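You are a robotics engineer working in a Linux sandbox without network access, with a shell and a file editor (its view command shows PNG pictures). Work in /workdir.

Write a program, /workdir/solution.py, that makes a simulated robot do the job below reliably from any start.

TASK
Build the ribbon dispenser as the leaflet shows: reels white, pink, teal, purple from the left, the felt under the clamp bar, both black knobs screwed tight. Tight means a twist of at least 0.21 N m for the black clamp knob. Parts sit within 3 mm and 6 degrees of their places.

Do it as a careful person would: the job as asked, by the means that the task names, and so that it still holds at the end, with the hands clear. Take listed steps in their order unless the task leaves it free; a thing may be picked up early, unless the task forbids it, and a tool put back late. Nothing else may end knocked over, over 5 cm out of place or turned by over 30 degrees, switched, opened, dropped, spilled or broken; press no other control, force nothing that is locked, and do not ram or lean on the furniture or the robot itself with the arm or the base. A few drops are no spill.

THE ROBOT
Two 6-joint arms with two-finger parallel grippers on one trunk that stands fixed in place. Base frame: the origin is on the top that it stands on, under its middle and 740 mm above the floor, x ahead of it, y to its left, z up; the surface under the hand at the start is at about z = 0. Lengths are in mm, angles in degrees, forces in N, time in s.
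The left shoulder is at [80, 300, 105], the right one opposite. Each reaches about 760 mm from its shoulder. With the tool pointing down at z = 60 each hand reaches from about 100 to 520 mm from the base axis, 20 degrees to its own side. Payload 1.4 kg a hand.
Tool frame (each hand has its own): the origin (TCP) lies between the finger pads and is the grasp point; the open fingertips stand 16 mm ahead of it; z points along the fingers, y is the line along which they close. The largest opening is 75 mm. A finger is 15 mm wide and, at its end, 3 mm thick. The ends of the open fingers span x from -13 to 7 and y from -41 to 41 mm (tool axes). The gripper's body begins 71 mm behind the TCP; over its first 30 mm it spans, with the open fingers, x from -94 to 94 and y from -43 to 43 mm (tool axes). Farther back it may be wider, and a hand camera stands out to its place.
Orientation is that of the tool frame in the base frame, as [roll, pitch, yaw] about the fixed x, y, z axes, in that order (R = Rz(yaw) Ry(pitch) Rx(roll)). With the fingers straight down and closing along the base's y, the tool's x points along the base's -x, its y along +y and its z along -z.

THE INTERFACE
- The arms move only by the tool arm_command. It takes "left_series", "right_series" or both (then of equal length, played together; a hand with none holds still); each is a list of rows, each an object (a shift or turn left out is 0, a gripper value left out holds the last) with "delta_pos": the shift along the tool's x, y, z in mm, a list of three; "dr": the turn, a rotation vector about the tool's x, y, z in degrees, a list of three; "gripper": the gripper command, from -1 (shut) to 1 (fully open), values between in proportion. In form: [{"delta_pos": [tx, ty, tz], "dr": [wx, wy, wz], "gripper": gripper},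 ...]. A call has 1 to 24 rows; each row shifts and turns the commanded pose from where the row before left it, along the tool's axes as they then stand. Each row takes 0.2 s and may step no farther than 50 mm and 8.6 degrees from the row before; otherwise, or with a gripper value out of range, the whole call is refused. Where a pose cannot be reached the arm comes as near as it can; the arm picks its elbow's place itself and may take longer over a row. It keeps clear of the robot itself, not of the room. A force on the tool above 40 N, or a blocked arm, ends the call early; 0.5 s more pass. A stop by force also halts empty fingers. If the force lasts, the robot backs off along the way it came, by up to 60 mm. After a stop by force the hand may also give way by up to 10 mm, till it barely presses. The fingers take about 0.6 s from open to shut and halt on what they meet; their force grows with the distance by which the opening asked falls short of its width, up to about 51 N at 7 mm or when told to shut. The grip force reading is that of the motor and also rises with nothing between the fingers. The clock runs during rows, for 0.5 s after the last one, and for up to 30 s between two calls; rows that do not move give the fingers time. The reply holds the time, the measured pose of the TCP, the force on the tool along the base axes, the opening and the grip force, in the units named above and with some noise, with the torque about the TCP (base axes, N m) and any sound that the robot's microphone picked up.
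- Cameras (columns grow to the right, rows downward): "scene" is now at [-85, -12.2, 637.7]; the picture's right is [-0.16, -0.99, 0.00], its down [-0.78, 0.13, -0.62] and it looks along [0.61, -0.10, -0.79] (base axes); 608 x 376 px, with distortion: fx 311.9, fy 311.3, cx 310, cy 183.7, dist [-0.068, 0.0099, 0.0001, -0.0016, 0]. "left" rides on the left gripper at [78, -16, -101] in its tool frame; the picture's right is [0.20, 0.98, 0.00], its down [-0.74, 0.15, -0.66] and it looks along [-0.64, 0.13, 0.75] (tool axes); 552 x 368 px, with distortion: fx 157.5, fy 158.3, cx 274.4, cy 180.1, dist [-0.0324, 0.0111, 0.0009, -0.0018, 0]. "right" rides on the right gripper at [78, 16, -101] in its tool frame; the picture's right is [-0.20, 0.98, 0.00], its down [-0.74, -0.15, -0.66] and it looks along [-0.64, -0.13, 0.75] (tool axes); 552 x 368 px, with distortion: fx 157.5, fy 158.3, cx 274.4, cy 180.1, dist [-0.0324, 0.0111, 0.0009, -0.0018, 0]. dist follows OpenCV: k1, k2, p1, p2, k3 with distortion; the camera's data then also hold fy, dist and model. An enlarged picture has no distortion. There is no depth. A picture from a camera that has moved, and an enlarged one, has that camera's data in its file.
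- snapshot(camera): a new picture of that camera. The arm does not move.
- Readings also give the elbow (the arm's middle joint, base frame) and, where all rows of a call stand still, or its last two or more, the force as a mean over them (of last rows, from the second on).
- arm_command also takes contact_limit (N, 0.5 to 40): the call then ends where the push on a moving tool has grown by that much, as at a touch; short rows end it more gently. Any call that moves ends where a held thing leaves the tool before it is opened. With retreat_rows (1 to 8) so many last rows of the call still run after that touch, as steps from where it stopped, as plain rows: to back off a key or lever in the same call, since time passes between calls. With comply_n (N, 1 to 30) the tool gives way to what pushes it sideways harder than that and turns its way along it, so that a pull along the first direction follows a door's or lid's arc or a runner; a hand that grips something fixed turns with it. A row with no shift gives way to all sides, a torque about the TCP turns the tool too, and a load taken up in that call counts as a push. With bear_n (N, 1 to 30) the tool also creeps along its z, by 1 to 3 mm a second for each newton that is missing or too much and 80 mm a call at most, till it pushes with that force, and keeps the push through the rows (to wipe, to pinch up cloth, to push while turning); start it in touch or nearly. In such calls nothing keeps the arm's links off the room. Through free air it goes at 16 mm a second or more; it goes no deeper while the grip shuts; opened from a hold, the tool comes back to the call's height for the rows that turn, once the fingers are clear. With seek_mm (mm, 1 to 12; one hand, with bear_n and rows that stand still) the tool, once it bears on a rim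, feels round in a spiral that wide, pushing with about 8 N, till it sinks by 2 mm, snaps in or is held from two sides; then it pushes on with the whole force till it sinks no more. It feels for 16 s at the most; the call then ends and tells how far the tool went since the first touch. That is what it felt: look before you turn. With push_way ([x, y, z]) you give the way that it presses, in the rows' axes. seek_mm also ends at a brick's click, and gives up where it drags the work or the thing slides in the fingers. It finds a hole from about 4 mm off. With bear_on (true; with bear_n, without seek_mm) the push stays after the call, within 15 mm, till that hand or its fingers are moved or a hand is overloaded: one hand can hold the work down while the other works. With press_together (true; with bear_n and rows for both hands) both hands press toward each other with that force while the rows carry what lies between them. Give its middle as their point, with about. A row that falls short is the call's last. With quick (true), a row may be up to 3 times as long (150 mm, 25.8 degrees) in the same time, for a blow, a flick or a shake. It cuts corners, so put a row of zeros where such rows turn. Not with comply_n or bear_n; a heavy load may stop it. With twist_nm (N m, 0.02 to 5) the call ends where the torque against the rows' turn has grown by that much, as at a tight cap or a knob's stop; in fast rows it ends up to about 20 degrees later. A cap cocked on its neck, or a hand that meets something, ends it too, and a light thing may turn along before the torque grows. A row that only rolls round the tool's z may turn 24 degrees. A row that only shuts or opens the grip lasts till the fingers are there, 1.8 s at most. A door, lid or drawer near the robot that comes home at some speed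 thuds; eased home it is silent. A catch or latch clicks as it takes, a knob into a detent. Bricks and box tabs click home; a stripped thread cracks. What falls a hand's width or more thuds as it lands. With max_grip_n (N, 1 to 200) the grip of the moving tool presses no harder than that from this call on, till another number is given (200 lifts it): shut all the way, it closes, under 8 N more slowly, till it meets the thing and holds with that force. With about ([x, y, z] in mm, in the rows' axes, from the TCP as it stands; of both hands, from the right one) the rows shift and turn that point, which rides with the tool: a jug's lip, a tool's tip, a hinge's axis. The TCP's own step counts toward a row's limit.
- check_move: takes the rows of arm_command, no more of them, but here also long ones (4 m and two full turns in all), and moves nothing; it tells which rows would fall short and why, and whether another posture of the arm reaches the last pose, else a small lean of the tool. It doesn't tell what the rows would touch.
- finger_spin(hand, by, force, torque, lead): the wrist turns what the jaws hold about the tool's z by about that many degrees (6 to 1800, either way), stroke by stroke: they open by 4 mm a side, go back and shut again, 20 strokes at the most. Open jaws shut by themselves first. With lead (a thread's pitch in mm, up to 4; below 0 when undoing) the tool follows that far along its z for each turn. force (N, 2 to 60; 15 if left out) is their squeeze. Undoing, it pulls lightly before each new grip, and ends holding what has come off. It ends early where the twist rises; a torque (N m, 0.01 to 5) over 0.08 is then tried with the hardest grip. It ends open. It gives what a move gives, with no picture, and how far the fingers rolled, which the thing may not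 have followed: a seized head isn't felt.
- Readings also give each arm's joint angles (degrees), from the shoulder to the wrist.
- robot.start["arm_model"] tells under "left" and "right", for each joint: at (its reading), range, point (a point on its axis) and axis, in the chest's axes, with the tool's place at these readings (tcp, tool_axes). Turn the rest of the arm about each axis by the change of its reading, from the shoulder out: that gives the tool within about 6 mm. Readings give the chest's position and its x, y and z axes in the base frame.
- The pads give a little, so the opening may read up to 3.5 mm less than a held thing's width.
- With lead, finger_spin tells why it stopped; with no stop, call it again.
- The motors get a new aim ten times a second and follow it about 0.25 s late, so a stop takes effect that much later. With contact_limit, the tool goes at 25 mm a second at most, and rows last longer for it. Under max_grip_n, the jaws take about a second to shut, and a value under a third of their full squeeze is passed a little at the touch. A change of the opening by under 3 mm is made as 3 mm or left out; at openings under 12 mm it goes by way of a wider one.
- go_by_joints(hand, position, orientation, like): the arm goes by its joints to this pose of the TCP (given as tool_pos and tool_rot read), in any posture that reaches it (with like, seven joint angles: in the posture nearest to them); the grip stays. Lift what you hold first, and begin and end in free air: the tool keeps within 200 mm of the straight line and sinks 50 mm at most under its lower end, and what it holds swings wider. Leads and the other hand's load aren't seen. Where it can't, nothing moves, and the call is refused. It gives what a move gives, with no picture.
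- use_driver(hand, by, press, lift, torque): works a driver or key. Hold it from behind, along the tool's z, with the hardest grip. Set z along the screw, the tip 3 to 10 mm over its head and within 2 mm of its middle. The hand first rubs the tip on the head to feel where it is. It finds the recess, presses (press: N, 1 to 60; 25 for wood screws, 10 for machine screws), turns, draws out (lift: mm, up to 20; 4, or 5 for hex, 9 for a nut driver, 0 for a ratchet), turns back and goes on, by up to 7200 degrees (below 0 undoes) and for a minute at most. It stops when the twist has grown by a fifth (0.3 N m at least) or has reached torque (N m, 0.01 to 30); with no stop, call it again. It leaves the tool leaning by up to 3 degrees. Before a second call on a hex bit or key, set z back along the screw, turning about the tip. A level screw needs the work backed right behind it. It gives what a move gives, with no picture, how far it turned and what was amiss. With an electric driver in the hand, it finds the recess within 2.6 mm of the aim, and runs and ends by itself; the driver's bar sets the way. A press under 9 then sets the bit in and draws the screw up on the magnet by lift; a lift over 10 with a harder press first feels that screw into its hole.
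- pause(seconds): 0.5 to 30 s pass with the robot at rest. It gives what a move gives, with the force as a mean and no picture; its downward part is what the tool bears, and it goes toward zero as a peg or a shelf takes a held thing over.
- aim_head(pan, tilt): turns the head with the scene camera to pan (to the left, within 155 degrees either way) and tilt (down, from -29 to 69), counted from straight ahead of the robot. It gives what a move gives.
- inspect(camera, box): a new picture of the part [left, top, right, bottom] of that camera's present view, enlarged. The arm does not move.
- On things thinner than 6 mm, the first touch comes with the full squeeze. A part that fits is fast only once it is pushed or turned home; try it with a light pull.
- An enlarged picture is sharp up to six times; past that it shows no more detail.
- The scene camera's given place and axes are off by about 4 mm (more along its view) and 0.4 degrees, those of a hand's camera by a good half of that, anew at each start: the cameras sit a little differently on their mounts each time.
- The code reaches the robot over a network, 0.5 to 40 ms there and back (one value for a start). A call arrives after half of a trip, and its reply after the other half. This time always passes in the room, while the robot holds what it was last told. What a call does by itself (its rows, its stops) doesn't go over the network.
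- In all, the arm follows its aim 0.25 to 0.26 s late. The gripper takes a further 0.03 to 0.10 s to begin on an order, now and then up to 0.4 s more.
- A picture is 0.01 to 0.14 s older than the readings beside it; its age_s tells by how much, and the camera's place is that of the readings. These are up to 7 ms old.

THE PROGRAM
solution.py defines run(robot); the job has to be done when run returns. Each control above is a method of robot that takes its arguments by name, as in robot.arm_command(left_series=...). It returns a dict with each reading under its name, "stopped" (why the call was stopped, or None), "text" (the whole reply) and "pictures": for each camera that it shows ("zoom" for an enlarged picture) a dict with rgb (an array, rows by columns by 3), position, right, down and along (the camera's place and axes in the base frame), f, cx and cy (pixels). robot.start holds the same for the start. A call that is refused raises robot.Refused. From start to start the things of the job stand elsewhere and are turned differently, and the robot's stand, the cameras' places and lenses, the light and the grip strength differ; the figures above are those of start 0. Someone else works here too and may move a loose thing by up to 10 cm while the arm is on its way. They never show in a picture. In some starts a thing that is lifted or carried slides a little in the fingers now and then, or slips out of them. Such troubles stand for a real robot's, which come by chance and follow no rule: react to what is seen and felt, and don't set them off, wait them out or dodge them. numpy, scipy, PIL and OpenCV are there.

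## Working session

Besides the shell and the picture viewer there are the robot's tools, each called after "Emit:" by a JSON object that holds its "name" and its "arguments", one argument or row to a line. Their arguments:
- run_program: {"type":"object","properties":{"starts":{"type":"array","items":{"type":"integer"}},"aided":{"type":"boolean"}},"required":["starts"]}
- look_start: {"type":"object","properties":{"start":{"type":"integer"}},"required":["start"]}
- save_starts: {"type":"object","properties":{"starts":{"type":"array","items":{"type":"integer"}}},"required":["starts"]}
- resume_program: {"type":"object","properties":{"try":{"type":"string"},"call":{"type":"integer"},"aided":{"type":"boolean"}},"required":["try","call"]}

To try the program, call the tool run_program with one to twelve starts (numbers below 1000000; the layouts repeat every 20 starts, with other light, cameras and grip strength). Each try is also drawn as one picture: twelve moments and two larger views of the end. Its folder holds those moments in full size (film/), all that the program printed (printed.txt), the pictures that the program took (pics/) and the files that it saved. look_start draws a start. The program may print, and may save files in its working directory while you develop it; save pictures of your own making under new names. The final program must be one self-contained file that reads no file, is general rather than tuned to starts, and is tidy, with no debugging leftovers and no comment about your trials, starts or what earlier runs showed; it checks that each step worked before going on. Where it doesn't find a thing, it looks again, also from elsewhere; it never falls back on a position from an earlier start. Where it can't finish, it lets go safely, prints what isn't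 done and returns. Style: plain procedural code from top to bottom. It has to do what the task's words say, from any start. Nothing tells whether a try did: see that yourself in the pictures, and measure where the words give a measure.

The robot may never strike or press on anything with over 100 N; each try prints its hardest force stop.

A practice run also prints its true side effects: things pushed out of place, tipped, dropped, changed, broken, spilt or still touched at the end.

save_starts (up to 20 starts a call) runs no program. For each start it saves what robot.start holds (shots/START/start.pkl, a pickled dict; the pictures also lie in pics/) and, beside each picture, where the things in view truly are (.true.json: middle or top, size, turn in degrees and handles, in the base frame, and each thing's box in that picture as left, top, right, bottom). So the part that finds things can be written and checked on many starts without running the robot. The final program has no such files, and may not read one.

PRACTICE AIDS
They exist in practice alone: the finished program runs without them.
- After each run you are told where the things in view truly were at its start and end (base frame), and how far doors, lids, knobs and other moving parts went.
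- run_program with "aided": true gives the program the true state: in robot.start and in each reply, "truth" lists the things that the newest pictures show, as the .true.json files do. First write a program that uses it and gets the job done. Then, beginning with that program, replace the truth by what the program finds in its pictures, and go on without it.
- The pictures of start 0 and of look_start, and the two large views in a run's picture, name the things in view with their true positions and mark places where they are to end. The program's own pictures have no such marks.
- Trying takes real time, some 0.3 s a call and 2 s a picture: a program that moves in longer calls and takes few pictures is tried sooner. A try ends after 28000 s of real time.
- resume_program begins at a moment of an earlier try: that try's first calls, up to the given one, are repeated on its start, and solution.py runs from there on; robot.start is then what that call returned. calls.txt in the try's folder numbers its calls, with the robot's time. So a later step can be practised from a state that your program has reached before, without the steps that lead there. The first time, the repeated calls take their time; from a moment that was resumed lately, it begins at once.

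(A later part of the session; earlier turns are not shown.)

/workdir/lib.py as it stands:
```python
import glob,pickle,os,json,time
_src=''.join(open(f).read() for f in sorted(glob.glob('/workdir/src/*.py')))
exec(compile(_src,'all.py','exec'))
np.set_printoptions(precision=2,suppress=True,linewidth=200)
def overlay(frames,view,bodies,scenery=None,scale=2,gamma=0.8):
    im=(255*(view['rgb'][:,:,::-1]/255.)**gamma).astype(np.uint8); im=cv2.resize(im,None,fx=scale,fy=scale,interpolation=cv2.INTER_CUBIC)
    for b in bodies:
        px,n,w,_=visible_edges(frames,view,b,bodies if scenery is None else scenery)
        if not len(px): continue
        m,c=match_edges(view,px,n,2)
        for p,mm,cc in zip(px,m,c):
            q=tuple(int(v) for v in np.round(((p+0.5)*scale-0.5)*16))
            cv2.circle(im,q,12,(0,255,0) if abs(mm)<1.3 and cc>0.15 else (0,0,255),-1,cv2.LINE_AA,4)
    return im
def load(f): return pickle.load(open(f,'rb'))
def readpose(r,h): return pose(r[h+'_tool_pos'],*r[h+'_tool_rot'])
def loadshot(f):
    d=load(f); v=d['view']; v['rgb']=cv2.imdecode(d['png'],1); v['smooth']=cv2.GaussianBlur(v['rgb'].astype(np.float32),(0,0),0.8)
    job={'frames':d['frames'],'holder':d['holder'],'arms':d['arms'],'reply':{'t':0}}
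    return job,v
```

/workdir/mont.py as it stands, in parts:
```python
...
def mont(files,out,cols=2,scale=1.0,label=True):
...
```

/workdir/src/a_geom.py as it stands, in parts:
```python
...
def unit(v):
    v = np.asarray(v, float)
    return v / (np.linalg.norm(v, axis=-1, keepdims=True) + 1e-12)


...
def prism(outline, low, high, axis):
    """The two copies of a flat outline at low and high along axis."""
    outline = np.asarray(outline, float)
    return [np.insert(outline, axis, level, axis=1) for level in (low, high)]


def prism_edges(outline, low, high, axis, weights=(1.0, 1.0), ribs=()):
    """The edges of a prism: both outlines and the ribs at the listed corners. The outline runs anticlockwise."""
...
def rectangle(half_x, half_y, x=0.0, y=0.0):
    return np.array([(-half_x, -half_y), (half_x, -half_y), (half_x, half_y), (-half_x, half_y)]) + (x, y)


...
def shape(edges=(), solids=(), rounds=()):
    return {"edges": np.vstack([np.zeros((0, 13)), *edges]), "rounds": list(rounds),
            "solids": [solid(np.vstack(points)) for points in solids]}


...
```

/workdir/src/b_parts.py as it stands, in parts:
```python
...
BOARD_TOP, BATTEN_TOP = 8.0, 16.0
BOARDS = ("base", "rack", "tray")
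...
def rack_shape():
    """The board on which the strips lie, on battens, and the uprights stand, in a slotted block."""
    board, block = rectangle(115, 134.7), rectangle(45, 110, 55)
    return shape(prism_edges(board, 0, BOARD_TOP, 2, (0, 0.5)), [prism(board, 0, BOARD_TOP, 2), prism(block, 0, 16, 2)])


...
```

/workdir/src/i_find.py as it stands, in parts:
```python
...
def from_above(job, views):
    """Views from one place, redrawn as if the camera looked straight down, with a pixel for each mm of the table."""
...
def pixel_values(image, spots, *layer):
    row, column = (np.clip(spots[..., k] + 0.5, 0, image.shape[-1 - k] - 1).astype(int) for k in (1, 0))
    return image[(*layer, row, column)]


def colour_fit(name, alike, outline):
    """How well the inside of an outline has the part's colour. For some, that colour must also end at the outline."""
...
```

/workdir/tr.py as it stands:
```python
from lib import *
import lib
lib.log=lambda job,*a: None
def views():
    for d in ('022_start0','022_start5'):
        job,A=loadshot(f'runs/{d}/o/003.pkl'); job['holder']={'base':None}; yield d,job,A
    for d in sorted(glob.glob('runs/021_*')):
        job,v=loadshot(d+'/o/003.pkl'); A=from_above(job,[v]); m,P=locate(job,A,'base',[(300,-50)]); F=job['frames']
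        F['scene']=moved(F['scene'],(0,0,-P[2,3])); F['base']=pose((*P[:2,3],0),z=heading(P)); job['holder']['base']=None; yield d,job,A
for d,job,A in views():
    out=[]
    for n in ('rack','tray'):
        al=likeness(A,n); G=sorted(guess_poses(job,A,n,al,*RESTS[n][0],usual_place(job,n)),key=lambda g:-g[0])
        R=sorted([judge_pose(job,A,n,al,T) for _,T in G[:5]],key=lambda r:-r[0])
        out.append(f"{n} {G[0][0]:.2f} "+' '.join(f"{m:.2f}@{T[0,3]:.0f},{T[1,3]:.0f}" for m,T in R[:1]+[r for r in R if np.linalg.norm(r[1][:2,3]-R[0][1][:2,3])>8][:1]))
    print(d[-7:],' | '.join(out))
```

```bash
cd /workdir && cat src/i_find.py src/j_main.py
```

```text
# ---------------------------------------------------------------- finding the things

# A part's colour against the table's: red over green, blue over green and brightness, all as logarithms.
COLOURS = {"base": (0.32, -0.44, -0.42), "rack": (0.14, -0.28, -0.25), "tray": (0.14, -0.28, -0.25),
           "felt": (-0.56, -0.46, -0.8), "bar": (0.01, 0.02, -0.2), "knob": (0.0, 0.05, -1.35),
           "upright": (0.34, -0.46, -0.8), "white": (0.01, 0.0, -0.05), "pink": (0.57, 0.27, -0.55),
           "teal": (-1.05, 0.04, -1.0), "purple": (0.33, 0.7, -0.65)}

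# The ways that a part can rest on a level support, each with the angle after which it looks the same again.
RESTS = {"base": [(pose(), 360)], "rack": [(pose(z=-90), 180)], "tray": [(pose(), 180)],
         "felt": [(pose(), 180)], "bar": [(pose(), 180)],
         "knob": [(pose(), 1), (pose((0, 0, 3), y=28), 360), (pose((-6.5, 0, 13.5), y=90), 180)],
         "upright": [(pose((0, 0, -8)), 180), (pose((0, 39, 5.84), x=90), 360)],
         "reel": [(pose((0, 0, REEL_RADIUS)), 180), (pose((0, 0, 20.5), x=77), 360)]}
OUTLOOKS = [("left", pointing((270, -130, 190), -90, 30), (150, -330)), ("right", pointing((270, 130, 190), 90, 30), (150, 330)),
            ("right", pointing((330, -380, 170), -10, 15), (380, -400)), ("left", pointing((330, 300, 170), 0, 15), (380, 300)),
            ("left", pointing((370, 20, 160), -35, 15), (400, 0))]
TABLE_CELLS = [(x, y) for y in (0, 220, -220, 440, -440) for x in (380, 160)]


def from_above(job, views):
    """Views from one place, redrawn as if the camera looked straight down, with a pixel for each mm of the table."""
    camera = chained(job["frames"], views[0]["chain"])
    x, y = np.meshgrid(np.arange(-40, 680), np.arange(760, -760, -1))
    table = carry(inv(camera), np.c_[x.ravel(), y.ravel(), np.zeros(x.size)])
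    canvas = np.zeros((*x.shape, 3), np.uint8)
    for view in views:
        pixels = np.where(table[:, 2:] > 20, project(view, table), -9).reshape(*x.shape, 2).astype(np.float32)
        cv2.remap(view["rgb"], pixels, None, cv2.INTER_LINEAR, canvas, cv2.BORDER_TRANSPARENT)
    picture = {"rgb": canvas, "f": camera[2, 3], "cx": camera[0, 3] + 40.5, "cy": 760.5 - camera[1, 3]}
    view = make_view(picture, views[0]["chain"] + [inv(camera) @ pose(camera[:3, 3], x=180)])
    red, green, blue = np.log(view["smooth"] + 8).transpose(2, 0, 1)
    tints = np.dstack([red - green, blue - green, (red + green + blue) / 3])
    middle = tints[260:-260:4, 100:480:4][canvas[260:-260:4, 100:480:4].any(axis=2)]
    low, high = np.percentile(middle[:, 2], (65, 92))
    view["tints"] = tints - np.median(middle[(middle[:, 2] >= low) & (middle[:, 2] <= high)], axis=0)
    return view


def likeness(view, name):
    """How well each pixel has the part's colour: the hue counts most, the brightness least."""
    colour = np.array(COLOURS[name.split()[0]], np.float32)
    depth, (u, v) = np.linalg.norm(colour[:2]), unit(colour[:2])
    axes = np.array([(u, v, 0), (-v, u, 0), (0, 0, 1)]).T / (0.1 + 0.35 * depth, 0.1 + 0.12 * depth, 0.45 - 0.25 * colour[2])
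    return 1 / (1 + np.sum(((view["tints"] - colour) @ axes.astype(np.float32)) ** 2, axis=2) ** 2)


def pixel_values(image, spots, *layer):
    row, column = (np.clip(spots[..., k] + 0.5, 0, image.shape[-1 - k] - 1).astype(int) for k in (1, 0))
    return image[(*layer, row, column)]


def colour_fit(name, alike, outline):
    """How well the inside of an outline has the part's colour. For some, that colour must also end at the outline."""
    if kind_of(name) in ("rack", "tray", "knob"):
        outward = (7 if name not in BOARDS else 12) * unit(outline - outline.mean(axis=-2, keepdims=True))
        change = pixel_values(alike, outline - outward) * (1 - pixel_values(alike, outline + outward))
        return 1.6 * change.mean(axis=-1) if name in BOARDS else np.sqrt(np.minimum(1, 1.7 * change.mean(axis=-1)))
    trios = np.random.default_rng(0).integers(outline.shape[-2], size=(3, 40))
    return np.sqrt(pixel_values(alike, sum(outline[..., pick, :] for pick in trios) / 3).mean(axis=-1))


def support(job, name, places):
    """The height of the table or board at these places."""
    level = np.zeros(len(places))
    boards = [body_of(job, board) for board in BOARDS if board in job["holder"] and name not in BOARDS]
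    for planes, _, _, high in solids_of(job["frames"], boards):
        sides = planes[np.abs(planes[:, 2]) < 0.5]
        level = np.where(np.all(places @ sides[:, :2].T + sides[:, 3] < 0, axis=1), np.maximum(level, high[2]), level)
    return np.where(level > 4, np.maximum(level, BATTEN_TOP), level) if name in THICKNESS else level


def guess_poses(job, view, name, alike, rest, period, centre):
    """For each turn of the resting part, its likeliest place around centre, with a score for its edges and colour."""
    shifts = np.stack(np.meshgrid(*[np.arange(-120.0, 121, 4)] * 2), axis=2).reshape(-1, 2)
    for other in standing(job):
        if other != name and (other in BOARDS) == (name in BOARDS):
            apart = np.linalg.norm(centre + shifts - place_of(job, other)[:2, 3], axis=1)
            shifts = shifts[apart > (150 if name in BOARDS else 20)]
    shifts = np.c_[shifts, support(job, name, centre + shifts)]
    form, distances, guesses = SHAPES[kind_of(name)], edge_distances(view)[:, 1:-1, 1:-1], []
    size = np.linalg.norm(carry(rest, form["edges"][:, :3])[:, :2], axis=1).max()
    for yaw in np.arange(0, period, np.clip(400 / size, 3, 20)):
        T = pose((*centre, 0), z=yaw) @ rest
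        body = make_body(name, form, ["shift", T])
        pixels, normals, weights, slopes = visible_edges({**job["frames"], "shift": pose()}, view, body, [], ["shift"])
        if len(pixels) < 10:
            continue
        pick = np.searchsorted(np.cumsum(weights), np.linspace(0.005, 0.995, 64) * weights.sum())
        pixels, slopes = pixels[pick], slopes[pick, :, :3]
        turn = np.round(np.degrees(np.arctan2(normals[pick, 1], normals[pick, 0])) / 15).astype(int) % 12
        middles = pixels.mean(axis=0) + (shifts @ slopes.mean(axis=0).T)[:, None] + circle(6, count=4)
        likely = shifts if name in BOARDS else shifts[pixel_values(alike, middles).max(axis=1) > 0.3]
        if len(likely):
            outlines = pixels + (likely @ slopes.reshape(-1, 3).T).reshape(len(likely), -1, 2)
            edges = np.mean(1 / (1 + (pixel_values(distances, outlines, turn) / 3.5) ** 2), axis=1)
            score = edges * colour_fit(name, alike, outlines)
            guesses.append((score.max(), moved(T, likely[score.argmax()])))
    return guesses


def judge_pose(job, view, name, alike, T):
    """Refine a guessed pose. Returns how well it then fits (0 to 1), and the pose."""
    frames, others = {**job["frames"], "shift": pose(T[:3, 3])}, scenery(job)
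    body, swing = make_body(name, SHAPES[kind_of(name)], ["shift", moved(T, -T[:3, 3])]), 6 if 15 < lean(T) < 80 else 0.3
    spreads = {"shift": np.array([4, 4, 6 if name == "base" else 0.5, swing, swing, 5.0])}
    met = refine(frames, [view], [body], others, spreads, dict(frames))[0][name]
    pixels, _, weights, _ = visible_edges(frames, view, body, others)
    seen = weights.sum() / max(1, visible_edges(frames, view, body, [])[2].sum())
    merit = met * colour_fit(name, alike, pixels) * min(1, 0.35 + seen) * (1 - lean(T) / 900) if len(pixels) > 10 else 0.0
    rivals = [body_of(job, n) for n in standing(job) if n != name and (n in BOARDS) == (name in BOARDS)]
    if separation(solids_of(frames, [body]), solids_of(frames, rivals)) < -6:
        merit = 0.0
    log(job, '   guess', name, round(met, 2), round(seen, 2), round(merit, 2), step_between(pose(), chained(frames, body["chain"])))  # DBG
    return merit, chained(frames, body["chain"])


def locate(job, view, name, cells):
    """How well the part fits at its best pose in a view from above, and that pose."""
    alike, results = likeness(view, name), [(0.0, None)]
    for rest, period in RESTS[kind_of(name)]:
        guesses, chosen = [g for cell in cells for g in guess_poses(job, view, name, alike, rest, period, cell)], []
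        for _, T in sorted(guesses, key=lambda guess: -guess[0]):
            if len(chosen) < 4 and all(np.linalg.norm(gap(T, other) * (1, 1, 1, 0.5, 0.5, 0.5)) > 9 for other in chosen):
                chosen.append(T)
        results += [judge_pose(job, view, name, alike, T) for T in chosen]
    return max(results, key=lambda result: result[0])


def survey(job):
    """A sharp view of the whole table from the head, joined from enlarged pictures."""
    width, height = job["whole"]["scene"]["size"]
    boxes = [[int(x * width), int(y * height), int((x + 0.36) * width), int((y + 0.36) * height)]
             for y in (0.29, 0.64) for x in (0.0, 0.32, 0.64)]
    pictures = [job["robot"].inspect(camera="scene", box=box)["pictures"]["zoom"] for box in boxes]
    return from_above(job, [make_view(picture, ["scene"]) for picture in pictures])


def overview(job, hand, spot):
    """A view from above, taken by a hand's camera."""
    clear_way(job, hand)
    travel(job, hand, spot, 75)
    place_hand(job, hand)
    width, height = job["whole"][hand]["size"]
    boxes = [[int(x * width), 0, int((x + 0.55) * width), int(0.55 * height)] for x in (0.0, 0.45, 0.225)]
    pictures = [job["robot"].inspect(camera=hand, box=box)["pictures"]["zoom"] for box in boxes]
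    return from_above(job, [look(job, hand)] + [make_view(picture, job["whole"][hand]["chain"]) for picture in pictures])


def spot_in(job, view, name):
    """Look for a thing in a view from above: where it was, near there, then all over the table. Notes where it lies."""
    frames, least = job["frames"], 0.72 if kind_of(name) == "knob" else 0.55
    merit, T = judge_pose(job, view, name, likeness(view, name), place_of(job, name)) if name in job["holder"] else (0, None)
    for cells in ([usual_place(job, name)], TABLE_CELLS):
        if merit < least + 0.08:
            merit, T = max((merit, T), locate(job, view, name, cells), key=lambda result: result[0])
    log(job, 'SPOT', name, round(merit, 2), T is not None and step_between(pose(), T))  # DBG
    if merit > least:
        frames[name], job["holder"][name] = T, None
    return merit > least


def usual_place(job, name):
    """Where to begin looking for a thing: where it was last, else on its board, which lies beside the base."""
    board, side = ("tray", -1) if kind_of(name) in ("tray", "knob", "reel") else ("rack", 1)
    for known in (name, board):
        if known in job["holder"] and (name != "base" or known == name):
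            return place_of(job, known)[:2, 3]
    return np.array([300.0, 0]) if name == "base" else carry(job["frames"]["base"], (0, 290 * side, 0))[:2]


def face_table(job):
    """Turn the head to the middle of the table."""
    take_reading(job, job["robot"].aim_head(pan=0, tilt=52))
    picture = job["robot"].snapshot(camera="scene")["pictures"]["scene"]
    job["frames"]["scene"], job["whole"]["scene"] = camera_pose(picture), make_view(picture, ["scene"])


def take_stock(job):
    """With the arms aside, find the base, the boards and the loose parts that the head can see."""
    for hand in SIDE:
        park(job, hand)
    frames, view = job["frames"], survey(job)
    if spot_in(job, view, "base"):
        frames["scene"] = moved(frames["scene"], (0, 0, -frames["base"][2, 3]))
        frames["base"] = pose((*frames["base"][:2, 3], 0), z=heading(frames["base"]))
    elif "base" not in job["holder"]:
        raise Failed("the base is not to be seen")
    job["lost"] = [name for name in ("rack", "tray", *PARTS) if name not in job["done"] and not spot_in(job, view, name)]
    shot(job, view, [body_of(job, n) for n in job["holder"]], scenery(job))  # DBG


def look_from_elsewhere(job, name):
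    """Look for a part that the head cannot see with the hands' cameras, from one side after the other."""
    near = usual_place(job, name)
    for hand, spot, _ in sorted(OUTLOOKS, key=lambda outlook: np.linalg.norm(outlook[2] - near)):
        view = overview(job, hand, spot)
        found = spot_in(job, view, name)
        shot(job, view, [body_of(job, n) for n in job["holder"]], scenery(job))  # DBG
        if found:
            job["lost"].remove(name)
            return
    raise Failed(f"{name} is nowhere to be seen")


# ---------------------------------------------------------------- the job

def get_ready(job):
    """Raise the hands, place their cameras on them, and swing them aside."""
    for hand, side in SIDE.items():
        start = job["frames"][hand]
        move(job, hand, moved(start, (-20, 0, 150 - start[2, 3])), pointing((200, 440 * side, 150), 0, 12))
        calibrate_mount(job, hand)
    face_table(job)


def next_of(job, kind):
    """Of the like parts that are still loose, the one nearest to the base, or else one that is yet to be found."""
    loose = [name for name in PARTS if name.split()[0] == kind and name not in job["done"]]
    return min(loose, key=lambda n: np.linalg.norm(gap(job["frames"]["base"], place_of(job, n))[:3]) if n not in job["lost"] else 1e4)


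def back_off(job):
    """After a mishap: let go, and draw the hands up out of the work."""
    for hand in SIDE:
        for name in [name for name, holder in job["holder"].items() if holder == hand]:
            hand_over(job, name, None)
        if job["frames"][hand][2, 3] < 125:
            set_grip(job, hand, max(42, job["arms"][hand]["opening"]))
            move(job, hand, moved(job["frames"][hand], (0, 0, 40)))


def mount(job, kind, seat):
    """Put a part of this kind into its seat. After a mishap, look at everything anew and try again."""
    for _ in range(4):
        name = next_of(job, kind)
        try:
            if name in job["lost"]:
                look_from_elsewhere(job, name)
            hand, grip, turn, seat_turn = plan_grip(job, name, seat)
            job["frames"][name] = job["frames"][name] @ turn
            take(job, hand, name, grip)
            put_in(job, hand, name, seat @ seat_turn, 5.7 if kind == "knob" else 0.0)
            if kind == "knob":
                screw_down(job, name, seat)
            job["done"].append(name)
            checkpoint(job, name.replace(' ', ''))  # DBG
            return
        except Failed as mishap:
            log(job, 'MISHAP', mishap)  # DBG
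            for c in ('scene', 'left', 'right'): shot(job, look(job, c), [], [])  # DBG
            if job["holder"].get(name) in ("base", *SIDE): raise  # DBG
            back_off(job)
            take_stock(job)
    raise Failed(f"{name} could not be put in")


STEPS = [("felt", pose((STUD_X, 0, BASE_TOP))), ("bar", pose((STUD_X, 0, BASE_TOP + THICKNESS["felt"]))),
         *(("knob", pose((STUD_X, y, CLAMP_TOP))) for y in (STUD_Y, -STUD_Y)),
         *(("upright", pose((SLOT_X, k * SLOT_PITCH, BASE_TOP - TAB))) for k in range(-2, 3)),
         *((name, pose((SLOT_X, (1.5 - k) * SLOT_PITCH, BASE_TOP - TAB + AXLE_HEIGHT))) for k, name in enumerate(REEL_ORDER))]


def run(robot):
    job = begin(robot)
    try:
        get_ready(job)
        take_stock(job)
        for kind, seat in STEPS:
            mount(job, kind, seat)
        for hand in SIDE:
            park(job, hand)
    except Failed as trouble:
        log(job, 'FAILED', trouble)  # DBG
        print("Not done:", trouble)
```

View /workdir/start0/pics/000_scene.png

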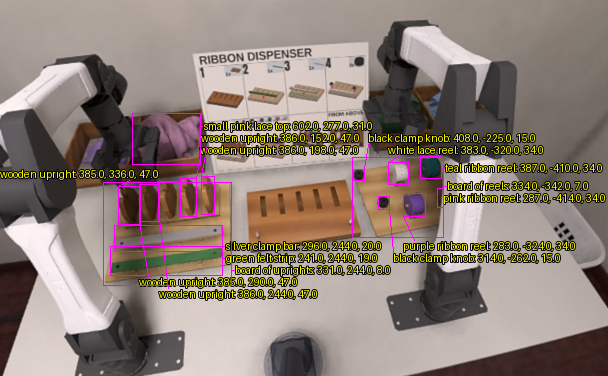

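```bash
cd /workdir && ls runs | tail -30; ls shots | head -30; cat tf.py; cat mont.py; ls runs/022_start0 runs/022_start0/o | head -40
```

```text
006_start0
007_start0
007_start1
008_start0
009_start0
010_start0
011_start0
012_start0
013_start0
014_start0
015_start0
016_start0
017_start0
018_start0
019_start0
020_start0
021_start10
021_start12
021_start13
021_start15
021_start16
021_start18
021_start2
021_start3
021_start5
021_start6
021_start8
021_start9
022_start0
022_start5
0
1
10
11
12
13
14
15
16
17
18
19
2
3
4
5
6
7
8
9
from lib import *
import sys,lib
VERB=len(sys.argv)>2
lib.log=lambda job,*a: print(*a) if VERB else None
NAMES=['base','rack','tray','felt','bar']+[f'upright {k}' for k in range(5)]+list(REEL_ORDER)+['knob 0','knob 1']
for s in sys.argv[1].split(','):
    job,v=loadshot(f'runs/021_start{s}/o/003.pkl'); F=job['frames']
    A=from_above(job,[v]); T=json.load(open(f'shots/{s}/pics/000_scene.true.json'))['things']
    out=[]; t0=time.time()
    for n in NAMES:
        near={'base':(300,-50),'rack':(300,200),'tray':(300,-350)}.get(n) or tuple(F['tray' if kind_of(n) in('reel','knob') else 'rack'][:2,3])
        m,P=locate(job,A,n,[near])
        if m<0.7: m,P=locate(job,A,n,TABLE_CELLS); out.append('*')
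        if P is None: out.append(f'{n}:NONE'); continue
        if n=='base': F['scene']=moved(F['scene'],(0,0,-P[2,3])); out.append(f'dz{P[2,3]:.0f}'); P=pose((*P[:2,3],0),z=heading(P))
        if m>0.5 and n not in('knob 2','upright 5'): F[n]=P; job['holder'][n]=None
        key={'rack':'board of up','tray':'board of reels','upright':'wooden up','pink':'pink ribbon','purple':'purple ribbon','bar':'clamp bar'}.get(n.split()[0],n.split()[0])
        c=P[:3,3]; d=[np.hypot(*(np.array(t['centre'][:2])-c[:2])) for t in T if key in t['name']]
        out.append(f"{n[:2]}{m*100:.0f}/{min(d) if d else -1:.0f}"+(f"L{lean(P):.0f}" if lean(P)>3 else '')+(f"Y{heading(P):.0f}" if n=='rack' else ''))
    print(s,round(time.time()-t0),' '.join(out),flush=True)
    cv2.imwrite(f'/tmp/f{s}.png',np.rot90(overlay(F,A,[body_of(job,n) for n in job['holder']],scenery(job),scale=1))[60:640,200:1400])
import sys,cv2,numpy as np
def mont(files,out,cols=2,scale=1.0,label=True):
    ims=[cv2.imread(f) if isinstance(f,str) else f for f in files]
    h=max(i.shape[0] for i in ims); w=max(i.shape[1] for i in ims)
    o=[]
    for f,i in zip(files,ims):
        c=np.zeros((h,w,3),np.uint8); c[:i.shape[0],:i.shape[1]]=i
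        if scale!=1: c=cv2.resize(c,None,fx=scale,fy=scale,interpolation=cv2.INTER_CUBIC if scale>1 else cv2.INTER_AREA)
        if label and isinstance(f,str): cv2.putText(c,f.split('/')[-1][:-4],(3,14),0,0.5,(0,255,255),1)
        o.append(c)
    while len(o)%cols: o.append(o[0]*0)
    cv2.imwrite(out,np.vstack([np.hstack(o[k:k+cols]) for k in range(0,len(o),cols)]))
if __name__=='__main__':
    mont(sys.argv[4:],sys.argv[1],int(sys.argv[2]),float(sys.argv[3]))
runs/022_start0:
calls.txt
cp_bar.pkl
cp_felt.pkl
cp_knob1.pkl
cp_knob2.pkl
cp_upright2.pkl
film
film.png
log.txt
o
pics
printed.txt
solution.py

runs/022_start0/o:
001.jpg
001.pkl
002.jpg
002.pkl
003.jpg
003.pkl
004.jpg
004.pkl
005.jpg
005.pkl
006.jpg
006.pkl
007.jpg
007.pkl
008.jpg
008.pkl
009.jpg
009.pkl
010.jpg
010.pkl
011.jpg
011.pkl
012.jpg
012.pkl
```

```bash
cd /workdir && export OMP_NUM_THREADS=1 OPENBLAS_NUM_THREADS=1 && cat > /tmp/v.py <<'E'
import sys; sys.path.insert(0,'/workdir')
from lib import *
from mont import mont
ims=[]
for d in ('022_start0','022_start5'):
    job,A=loadshot(f'runs/{d}/o/003.pkl')
    ims.append(np.ascontiguousarray(np.rot90(A['rgb'][:,:,::-1]))[120:620,280:800])
for s in (12,3):
    job,v=loadshot(f'runs/021_start{s}/o/003.pkl'); A=from_above(job,[v])
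    ims.append(np.ascontiguousarray(np.rot90(A['rgb'][:,:,::-1]))[120:620,280:800])
mont(ims,'/tmp/a.png',2,1.3)
E
python3 /tmp/v.py
```

```text
(no output)
```

View /tmp/a.png

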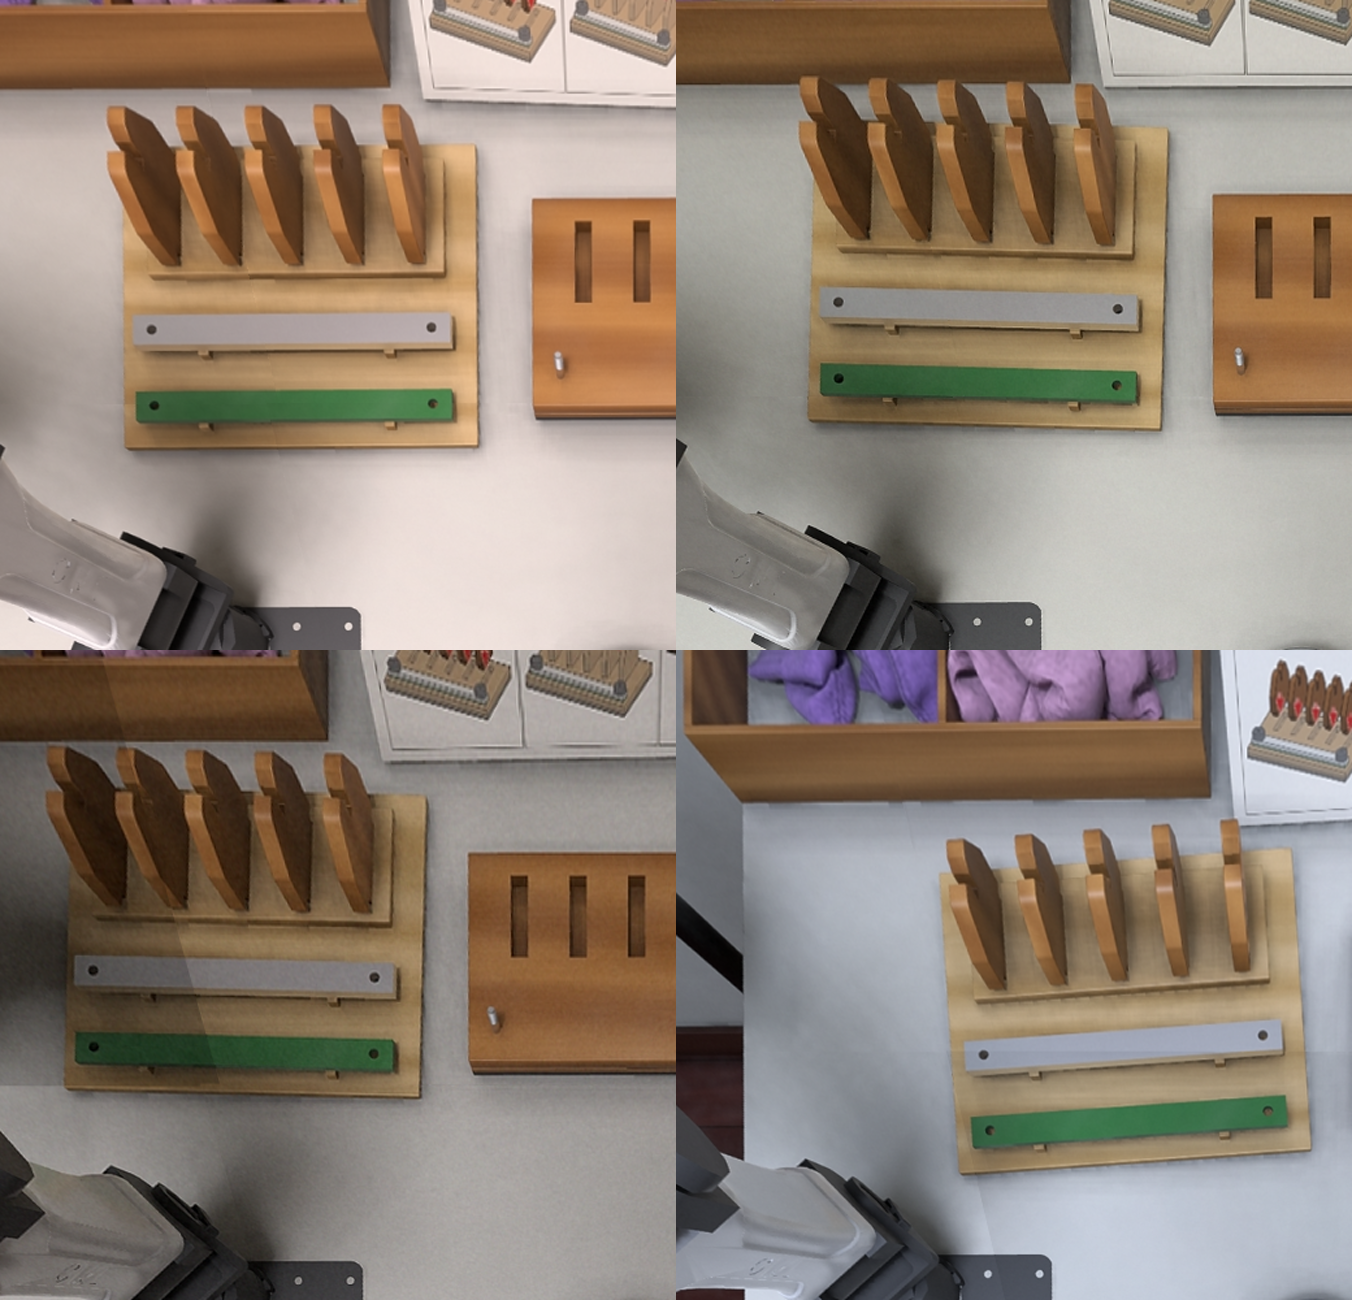

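```bash
cd /workdir && export OMP_NUM_THREADS=1 OPENBLAS_NUM_THREADS=1 && python3 - <<'E'
import re
p='src/i_find.py'; s=open(p).read()
s=s.replace('''    view["tints"] = tints - np.median(middle[(middle[:, 2] >= low) & (middle[:, 2] <= high)], axis=0)
''','''    view["tints"] = tints - np.median(middle[(middle[:, 2] >= low) & (middle[:, 2] <= high)], axis=0)
    view["bare"] = 1 / (1 + (np.linalg.norm(view["tints"][:, :, :2], axis=2) / 0.16) ** 4)
''')
s=s.replace('''def colour_fit(name, alike, outline):''','''def colour_fit(view, name, alike, outline):''')
s=s.replace('''        outward = (7 if name not in BOARDS else 12) * unit(outline - outline.mean(axis=-2, keepdims=True))
        change = pixel_values(alike, outline - outward) * (1 - pixel_values(alike, outline + outward))
        return 1.6 * change.mean(axis=-1) if name in BOARDS else np.sqrt(np.minimum(1, 1.7 * change.mean(axis=-1)))
''','''        outward = (7 if name not in BOARDS else 10) * unit(outline - outline.mean(axis=-2, keepdims=True))
        around = pixel_values(view["bare"], outline + outward) if name in BOARDS else 1 - pixel_values(alike, outline + outward)
        return np.sqrt(np.minimum(1, 1.7 * np.mean(pixel_values(alike, outline - outward) * around, axis=-1)))
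''')
s=s.replace('colour_fit(name, alike, outlines)','colour_fit(view, name, alike, outlines)').replace('colour_fit(name, alike, pixels)','colour_fit(view, name, alike, pixels)')
open(p,'w').write(s)
p='src/b_parts.py'; s=open(p).read()
s=s.replace('''    return shape(prism_edges(board, 0, BOARD_TOP, 2, (0, 0.5)), [prism(board, 0, BOARD_TOP, 2), prism(block, 0, 16, 2)])
''','''    edges = prism_edges(board, 0, BOARD_TOP, 2, (0, 0.5))
    edges[2][:, 12] *= 0.2
    return shape(edges, [prism(board, 0, BOARD_TOP, 2), prism(block, 0, 16, 2)])
''')
open(p,'w').write(s)
E
python3 -c "
from lib import *
for e in prism_edges(rectangle(115,134.7),0,8,2,(0,0.5)): print(e[0,:3],e[-1,:3])
"; python3 tr.py
```

```text
[-115.  134.    8.] [-115. -134.    8.]
[-114.3 -134.7    8. ] [ 114.3 -134.7    8. ]
[ 115. -134.    8.] [115. 134.   8.]
[114.3 134.7   8. ] [-114.3  134.7    8. ]Traceback (most recent call last):
  File "/workdir/tr.py", line 13, in <module>
    al=likeness(A,n); G=sorted(guess_poses(job,A,n,al,*RESTS[n][0],usual_place(job,n)),key=lambda g:-g[0])
                               ~~~~~~~~~~~^^^^^^^^^^^^^^^^^^^^^^^^^^^^^^^^^^^^^^^^^^^^
  File "all.py", line 1201, in guess_poses
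  File "all.py", line 1161, in colour_fit
KeyError: 'bare'
```

```bash
cd /workdir && export OMP_NUM_THREADS=1 OPENBLAS_NUM_THREADS=1 && sed -i "s|job\['holder'\]={'base':None}; yield d,job,A|job['holder']={'base':None}; A['bare']=1/(1+(np.linalg.norm(A['tints'][:,:,:2],axis=2)/0.16)**4); yield d,job,A|" tr.py && python3 tr.py
```

```text
_start0 rack 0.91 0.86@327,246 0.62@349,226 | tray 0.89 0.86@334,-338 0.43@310,-364
_start5 rack 0.81 0.87@344,239 0.52@356,219 | tray 0.81 0.88@327,-347 0.43@302,-372
start10 rack 0.83 0.93@346,124 0.47@360,102 | tray 0.58 0.81@333,-445 0.48@309,-421
start12 rack 0.73 0.79@331,288 0.56@347,265 | tray 0.79 0.92@319,-292 0.47@294,-318
start13 rack 0.83 0.91@337,224 0.48@352,245 | tray 0.77 0.85@331,-353 0.41@306,-377
start15 rack 0.78 0.89@329,218 0.64@349,238 | tray 0.85 0.83@323,-347 0.45@297,-371
start16 rack 0.86 0.86@338,224 0.51@351,243 | tray 0.84 0.87@330,-356 0.39@305,-382
start18 rack 0.81 0.79@336,240 0.40@352,218 | tray 0.79 0.85@334,-346 0.39@310,-371
_start2 rack 0.84 0.90@283,229 0.41@301,250 | tray 0.79 0.92@278,-342
_start3 rack 0.82 0.86@275,132 0.53@296,153 | tray 0.50 0.79@278,-450 0.69@253,-425
_start5 rack 0.81 0.86@343,238 0.50@357,257 | tray 0.80 0.89@327,-347 0.42@302,-372
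_start6 rack 0.86 0.80@327,243 0.31@359,265 | tray 0.82 0.85@332,-330 0.39@308,-355
_start8 rack 0.81 0.87@329,234 0.50@341,254 | tray 0.76 0.86@327,-344 0.40@302,-369
_start9 rack 0.79 0.97@350,179 0.61@363,199 | tray 0.71 0.80@335,-393
```

Emit:
{"name": "run_program", "arguments": {
  "starts": [0,5,4,11,14,19]
}}

```text
start 0: the program ran to its end; ended at 764 s after 637 calls; force stops 0; side effects: trim pink is still touched; picture: runs/023_start0/film.png
truly, at the start (base frame, mm): wooden upright middle [385.0, 336.0, 47.0], turned -90.0 degrees; wooden upright middle [385.0, 290.0, 47.0], turned -90.0 degrees; wooden upright middle [386.0, 244.0, 47.0], turned -90.0 degrees; wooden upright middle [386.0, 198.0, 47.0], turned -90.0 degrees; wooden upright middle [386.0, 152.0, 47.0], turned -90.0 degrees; white lace reel middle [383.0, -320.0, 34.0], turned 2.0 degrees; pink ribbon reel middle [287.0, -414.0, 34.0], turned 2.0 degrees; teal ribbon reel middle [387.0, -410.0, 34.0], turned 2.0 degrees; purple ribbon reel middle [283.0, -324.0, 34.0], turned 2.0 degrees; green felt strip middle [241.0, 244.0, 19.0], turned -90.0 degrees; silver clamp bar middle [296.0, 244.0, 20.0], turned -90.0 degrees; black clamp knob middle [314.0, -262.0, 15.0], turned -170.0 degrees; black clamp knob middle [408.0, -225.0, 15.0], turned -130.0 degrees; board of uprights middle [331.0, 244.0, 8.0], turned -90.0 degrees; board of reels middle [334.0, -342.0, 7.0], turned -88.0 degrees; small pink lace top middle [602.0, 277.0, 31.0], its own corners (two of the hem, then the upper outer ends) [[618.0, 350.0, 10.0], [666.0, 185.0, 2.0], [597.0, 252.0, 1.0], [583.0, 273.0, 1.0]], the middle of its top edge [662.0, 247.0, 2.0], 15% lying open
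truly, at the end (base frame, mm): wooden upright middle [344.0, 27.0, 51.0], turned -90.0 degrees; wooden upright middle [344.0, -17.0, 51.0], turned -90.0 degrees; wooden upright middle [343.0, -59.0, 51.0], turned -90.0 degrees; wooden upright middle [343.0, -104.0, 51.0], turned -90.0 degrees; wooden upright middle [344.0, -147.0, 51.0], turned -90.0 degrees; white lace reel middle [343.0, 5.0, 71.0], turned -1.0 degrees; pink ribbon reel middle [343.0, -39.0, 114.0], turned 25.0 degrees; teal ribbon reel middle [387.0, -410.0, 34.0], turned 2.0 degrees; purple ribbon reel middle [283.0, -324.0, 34.0], turned 2.0 degrees; green felt strip middle [259.0, -59.0, 26.0], turned -90.0 degrees; silver clamp bar middle [259.0, -59.0, 33.0], turned -90.0 degrees; black clamp knob middle [260.0, -164.0, 43.0], turned 132.0 degrees; black clamp knob middle [260.0, 44.0, 43.0], turned -156.0 degrees; dispenser base middle [314.0, -60.0, 25.0], turned -90.0 degrees; dispenser leaflet middle [571.0, -64.0, 133.0], turned -92.0 degrees; board of uprights middle [330.0, 244.0, 8.0], turned -90.0 degrees
Not done: pink does not go in

start 5: the program ran to its end; ended at 851 s after 744 calls; force stops 0; side effects: trim teal is still touched; picture: runs/023_start5/film.png
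truly, at the start (base frame, mm): wooden upright middle [402.0, 329.0, 47.0], turned -92.0 degrees; wooden upright middle [400.0, 283.0, 47.0], turned -92.0 degrees; wooden upright middle [399.0, 237.0, 47.0], turned -92.0 degrees; wooden upright middle [398.0, 191.0, 47.0], turned -92.0 degrees; wooden upright middle [397.0, 145.0, 47.0], turned -92.0 degrees; white lace reel middle [374.0, -329.0, 34.0], turned 0.0 degrees; pink ribbon reel middle [274.0, -418.0, 34.0], turned 0.0 degrees; teal ribbon reel middle [374.0, -419.0, 34.0], turned 0.0 degrees; purple ribbon reel middle [274.0, -328.0, 34.0], turned 0.0 degrees; green felt strip middle [254.0, 241.0, 19.0], turned -92.0 degrees; silver clamp bar middle [309.0, 239.0, 20.0], turned -92.0 degrees; black clamp knob middle [265.0, -276.0, 15.0], turned -62.0 degrees; black clamp knob middle [390.0, -214.0, 11.0], turned -178.0 degrees; board of uprights middle [344.0, 238.0, 8.0], turned -92.0 degrees; board of reels middle [324.0, -348.0, 7.0], turned -90.0 degrees; small pink lace top middle [602.0, 277.0, 31.0], its own corners (two of the hem, then the upper outer ends) [[618.0, 350.0, 10.0], [666.0, 185.0, 2.0], [597.0, 252.0, 1.0], [583.0, 273.0, 1.0]], the middle of its top edge [662.0, 247.0, 2.0], 15% lying open
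truly, at the end (base frame, mm): wooden upright middle [343.0, 27.0, 51.0], turned -90.0 degrees; wooden upright middle [343.0, -17.0, 51.0], turned -90.0 degrees; wooden upright middle [344.0, -60.0, 51.0], turned -90.0 degrees; wooden upright middle [344.0, -103.0, 51.0], turned -90.0 degrees; wooden upright middle [344.0, -147.0, 51.0], turned -90.0 degrees; white lace reel middle [343.0, 5.0, 71.0], turned 0.0 degrees; pink ribbon reel middle [343.0, -39.0, 71.0], turned 0.0 degrees; teal ribbon reel middle [344.0, -82.0, 114.0], turned -20.0 degrees; purple ribbon reel middle [274.0, -328.0, 34.0], turned 0.0 degrees; green felt strip middle [259.0, -60.0, 26.0], turned -90.0 degrees; silver clamp bar middle [260.0, -61.0, 33.0], turned -90.0 degrees; black clamp knob middle [260.0, -164.0, 43.0], turned -166.0 degrees; black clamp knob middle [260.0, 44.0, 43.0], turned 52.0 degrees; dispenser base middle [314.0, -60.0, 25.0], turned -90.0 degrees; dispenser leaflet middle [585.0, -60.0, 133.0], turned -90.0 degrees; board of reels middle [324.0, -348.0, 7.0], turned -90.0 degrees
Not done: teal does not go in

start 4: the program ran to its end; ended at 939 s after 835 calls; force stops 0; side effects: trim purple is still touched; picture: runs/023_start4/film.png
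truly, at the start (base frame, mm): wooden upright middle [360.0, 282.0, 47.0], turned -95.0 degrees; wooden upright middle [356.0, 236.0, 47.0], turned -95.0 degrees; wooden upright middle [352.0, 190.0, 47.0], turned -95.0 degrees; wooden upright middle [348.0, 145.0, 47.0], turned -95.0 degrees; wooden upright middle [345.0, 99.0, 47.0], turned -95.0 degrees; white lace reel middle [323.0, -368.0, 34.0], turned 3.0 degrees; pink ribbon reel middle [228.0, -463.0, 34.0], turned 3.0 degrees; teal ribbon reel middle [328.0, -458.0, 34.0], turned 3.0 degrees; purple ribbon reel middle [223.0, -374.0, 34.0], turned 3.0 degrees; green felt strip middle [208.0, 202.0, 19.0], turned -95.0 degrees; silver clamp bar middle [262.0, 198.0, 20.0], turned -95.0 degrees; black clamp knob middle [262.0, -281.0, 15.0], turned -135.0 degrees; black clamp knob middle [348.0, -299.0, 15.0], turned -52.0 degrees; board of uprights middle [297.0, 195.0, 8.0], turned -95.0 degrees; small pink lace top middle [552.0, 227.0, 31.0], its own corners (two of the hem, then the upper outer ends) [[568.0, 300.0, 10.0], [616.0, 135.0, 2.0], [547.0, 202.0, 1.0], [533.0, 223.0, 1.0]], the middle of its top edge [612.0, 197.0, 2.0], 15% lying open; purple sock middle [546.0, 357.0, 19.0], its own corners (two of the hem, then the upper outer ends) [[492.0, 327.0, 3.0], [598.0, 376.0, 1.0], [564.0, 392.0, 2.0], [551.0, 393.0, 7.0]], the middle of its top edge [566.0, 370.0, 51.0], 38% lying open
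truly, at the end (base frame, mm): wooden upright middle [293.0, -24.0, 51.0], turned -90.0 degrees; wooden upright middle [294.0, -67.0, 51.0], turned -90.0 degrees; wooden upright middle [294.0, -111.0, 51.0], turned -90.0 degrees; wooden upright middle [293.0, -154.0, 51.0], turned -90.0 degrees; wooden upright middle [294.0, -197.0, 51.0], turned -90.0 degrees; white lace reel middle [293.0, -45.0, 71.0], turned 1.0 degrees; pink ribbon reel middle [294.0, -89.0, 71.0], turned 179.0 degrees; teal ribbon reel middle [294.0, -132.0, 72.0], turned -179.0 degrees; purple ribbon reel middle [293.0, -175.0, 114.0], turned 3.0 degrees; green felt strip middle [209.0, -111.0, 26.0], turned -90.0 degrees; silver clamp bar middle [209.0, -110.0, 33.0], turned -90.0 degrees; black clamp knob middle [210.0, -6.0, 43.0], turned -161.0 degrees; black clamp knob middle [209.0, -214.0, 43.0], turned -81.0 degrees; dispenser base middle [264.0, -110.0, 25.0], turned -90.0 degrees; dispenser leaflet middle [535.0, -110.0, 133.0], turned -90.0 degrees; board of reels middle [274.0, -391.0, 7.0], turned -87.0 degrees
Not done: purple does not go in

start 11: the program ran to its end; ended at 820 s after 719 calls; force stops 0; side effects: trim teal is still touched; picture: runs/023_start11/film.png
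truly, at the start (base frame, mm): wooden upright middle [383.0, 322.0, 47.0], turned -90.0 degrees; wooden upright middle [383.0, 276.0, 47.0], turned -90.0 degrees; wooden upright middle [383.0, 230.0, 47.0], turned -90.0 degrees; wooden upright middle [382.0, 184.0, 47.0], turned -90.0 degrees; wooden upright middle [382.0, 138.0, 47.0], turned -90.0 degrees; white lace reel middle [384.0, -323.0, 34.0], turned -1.0 degrees; pink ribbon reel middle [282.0, -411.0, 34.0], turned -1.0 degrees; teal ribbon reel middle [382.0, -413.0, 34.0], turned -1.0 degrees; purple ribbon reel middle [284.0, -321.0, 34.0], turned -1.0 degrees; green felt strip middle [238.0, 230.0, 19.0], turned -90.0 degrees; silver clamp bar middle [293.0, 230.0, 20.0], turned -90.0 degrees; black clamp knob middle [269.0, -237.0, 15.0], turned -145.0 degrees; black clamp knob middle [422.0, -221.0, 15.0], turned -135.0 degrees; board of reels middle [334.0, -342.0, 7.0], turned -91.0 degrees; board of uprights middle [328.0, 230.0, 8.0], turned -90.0 degrees; small pink lace top middle [602.0, 277.0, 31.0], its own corners (two of the hem, then the upper outer ends) [[618.0, 350.0, 10.0], [666.0, 185.0, 2.0], [597.0, 252.0, 1.0], [583.0, 273.0, 1.0]], the middle of its top edge [662.0, 247.0, 2.0], 15% lying open
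truly, at the end (base frame, mm): wooden upright middle [344.0, 27.0, 51.0], turned -90.0 degrees; wooden upright middle [344.0, -17.0, 51.0], turned -90.0 degrees; wooden upright middle [344.0, -60.0, 51.0], turned -90.0 degrees; wooden upright middle [343.0, -104.0, 51.0], turned -90.0 degrees; wooden upright middle [343.0, -147.0, 51.0], turned -90.0 degrees; white lace reel middle [344.0, 5.0, 71.0], turned 1.0 degrees; pink ribbon reel middle [345.0, -39.0, 71.0], turned -180.0 degrees; teal ribbon reel middle [343.0, -83.0, 92.0], turned 91.0 degrees; purple ribbon reel middle [284.0, -321.0, 34.0], turned -1.0 degrees; green felt strip middle [259.0, -60.0, 26.0], turned -90.0 degrees; silver clamp bar middle [260.0, -60.0, 33.0], turned -90.0 degrees; black clamp knob middle [260.0, 44.0, 43.0], turned -168.0 degrees; black clamp knob middle [259.0, -164.0, 43.0], turned -164.0 degrees; dispenser base middle [314.0, -60.0, 25.0], turned -90.0 degrees; dispenser leaflet middle [585.0, -60.0, 133.0], turned -90.0 degrees; board of reels middle [334.0, -342.0, 7.0], turned -91.0 degrees
Not done: teal does not go in

start 14: the program ran to its end; ended at 837 s after 747 calls; force stops 0; side effects: trim purple is still touched; picture: runs/023_start14/film.png
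truly, at the start (base frame, mm): wooden upright middle [401.0, 370.0, 47.0], turned -92.0 degrees; wooden upright middle [399.0, 324.0, 47.0], turned -92.0 degrees; wooden upright middle [398.0, 278.0, 47.0], turned -92.0 degrees; wooden upright middle [397.0, 232.0, 47.0], turned -92.0 degrees; wooden upright middle [395.0, 186.0, 47.0], turned -92.0 degrees; white lace reel middle [375.0, -275.0, 34.0], turned 0.0 degrees; pink ribbon reel middle [275.0, -365.0, 34.0], turned 0.0 degrees; teal ribbon reel middle [375.0, -365.0, 34.0], turned 0.0 degrees; purple ribbon reel middle [275.0, -275.0, 34.0], turned 0.0 degrees; green felt strip middle [253.0, 283.0, 19.0], turned -92.0 degrees; silver clamp bar middle [308.0, 281.0, 20.0], turned -92.0 degrees; black clamp knob middle [257.0, -219.0, 15.0], turned -99.0 degrees; black clamp knob middle [423.0, -180.0, 15.0], turned -7.0 degrees; board of uprights middle [343.0, 280.0, 8.0], turned -92.0 degrees; board of reels middle [325.0, -295.0, 7.0], turned -90.0 degrees; small pink lace top middle [602.0, 327.0, 31.0], its own corners (two of the hem, then the upper outer ends) [[618.0, 400.0, 10.0], [666.0, 235.0, 2.0], [597.0, 302.0, 1.0], [583.0, 323.0, 1.0]], the middle of its top edge [662.0, 297.0, 2.0], 15% lying open
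truly, at the end (base frame, mm): wooden upright middle [344.0, 76.0, 51.0], turned -90.0 degrees; wooden upright middle [344.0, 33.0, 51.0], turned -90.0 degrees; wooden upright middle [344.0, -10.0, 51.0], turned -90.0 degrees; wooden upright middle [343.0, -54.0, 51.0], turned -90.0 degrees; wooden upright middle [343.0, -97.0, 51.0], turned -90.0 degrees; white lace reel middle [344.0, 55.0, 71.0], turned 0.0 degrees; pink ribbon reel middle [344.0, 11.0, 71.0], turned -179.0 degrees; teal ribbon reel middle [343.0, -32.0, 72.0], turned -180.0 degrees; purple ribbon reel middle [342.0, -76.0, 114.0], turned 46.0 degrees; green felt strip middle [259.0, -9.0, 26.0], turned -90.0 degrees; silver clamp bar middle [259.0, -10.0, 33.0], turned -90.0 degrees; black clamp knob middle [259.0, -114.0, 43.0], turned 153.0 degrees; black clamp knob middle [260.0, 94.0, 43.0], turned -33.0 degrees; dispenser base middle [314.0, -10.0, 25.0], turned -90.0 degrees; dispenser leaflet middle [575.0, 7.0, 133.0], turned -90.0 degrees; board of reels middle [325.0, -295.0, 7.0], turned -90.0 degrees
Not done: purple does not go in

start 19: the program ran to its end; ended at 737 s after 644 calls; force stops 0; side effects: trim pink is still touched; picture: runs/023_start19/film.png
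truly, at the start (base frame, mm): wooden upright middle [399.0, 328.0, 47.0], turned -93.0 degrees; wooden upright middle [397.0, 282.0, 47.0], turned -93.0 degrees; wooden upright middle [395.0, 236.0, 47.0], turned -93.0 degrees; wooden upright middle [393.0, 190.0, 47.0], turned -93.0 degrees; wooden upright middle [390.0, 144.0, 47.0], turned -93.0 degrees; white lace reel middle [372.0, -323.0, 34.0], turned 3.0 degrees; pink ribbon reel middle [276.0, -417.0, 34.0], turned 3.0 degrees; teal ribbon reel middle [376.0, -413.0, 34.0], turned 3.0 degrees; purple ribbon reel middle [272.0, -327.0, 34.0], turned 3.0 degrees; green felt strip middle [250.0, 243.0, 19.0], turned -93.0 degrees; silver clamp bar middle [305.0, 240.0, 20.0], turned -93.0 degrees; black clamp knob middle [313.0, -262.0, 15.0], turned 106.0 degrees; black clamp knob middle [369.0, -227.0, 15.0], turned 154.0 degrees; board of uprights middle [340.0, 239.0, 8.0], turned -93.0 degrees; board of reels middle [323.0, -345.0, 7.0], turned -87.0 degrees; small pink lace top middle [602.0, 277.0, 31.0], its own corners (two of the hem, then the upper outer ends) [[618.0, 350.0, 10.0], [666.0, 185.0, 2.0], [597.0, 252.0, 1.0], [583.0, 273.0, 1.0]], the middle of its top edge [662.0, 247.0, 2.0], 15% lying open
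truly, at the end (base frame, mm): wooden upright middle [344.0, 26.0, 51.0], turned -90.0 degrees; wooden upright middle [344.0, -17.0, 51.0], turned -90.0 degrees; wooden upright middle [344.0, -60.0, 51.0], turned -90.0 degrees; wooden upright middle [343.0, -103.0, 51.0], turned -90.0 degrees; wooden upright middle [343.0, -147.0, 51.0], turned -90.0 degrees; white lace reel middle [343.0, 5.0, 71.0], turned 0.0 degrees; pink ribbon reel middle [344.0, -39.0, 114.0], turned 69.0 degrees; teal ribbon reel middle [376.0, -413.0, 34.0], turned 3.0 degrees; purple ribbon reel middle [272.0, -327.0, 34.0], turned 3.0 degrees; green felt strip middle [260.0, -60.0, 26.0], turned -91.0 degrees; silver clamp bar middle [260.0, -60.0, 33.0], turned -90.0 degrees; black clamp knob middle [259.0, -164.0, 43.0], turned 86.0 degrees; black clamp knob middle [260.0, 44.0, 43.0], turned 129.0 degrees; dispenser base middle [314.0, -60.0, 25.0], turned -90.0 degrees; dispenser leaflet middle [585.0, -60.0, 133.0], turned -90.0 degrees; board of uprights middle [340.0, 239.0, 8.0], turned -93.0 degrees
Not done: pink does not go in
```

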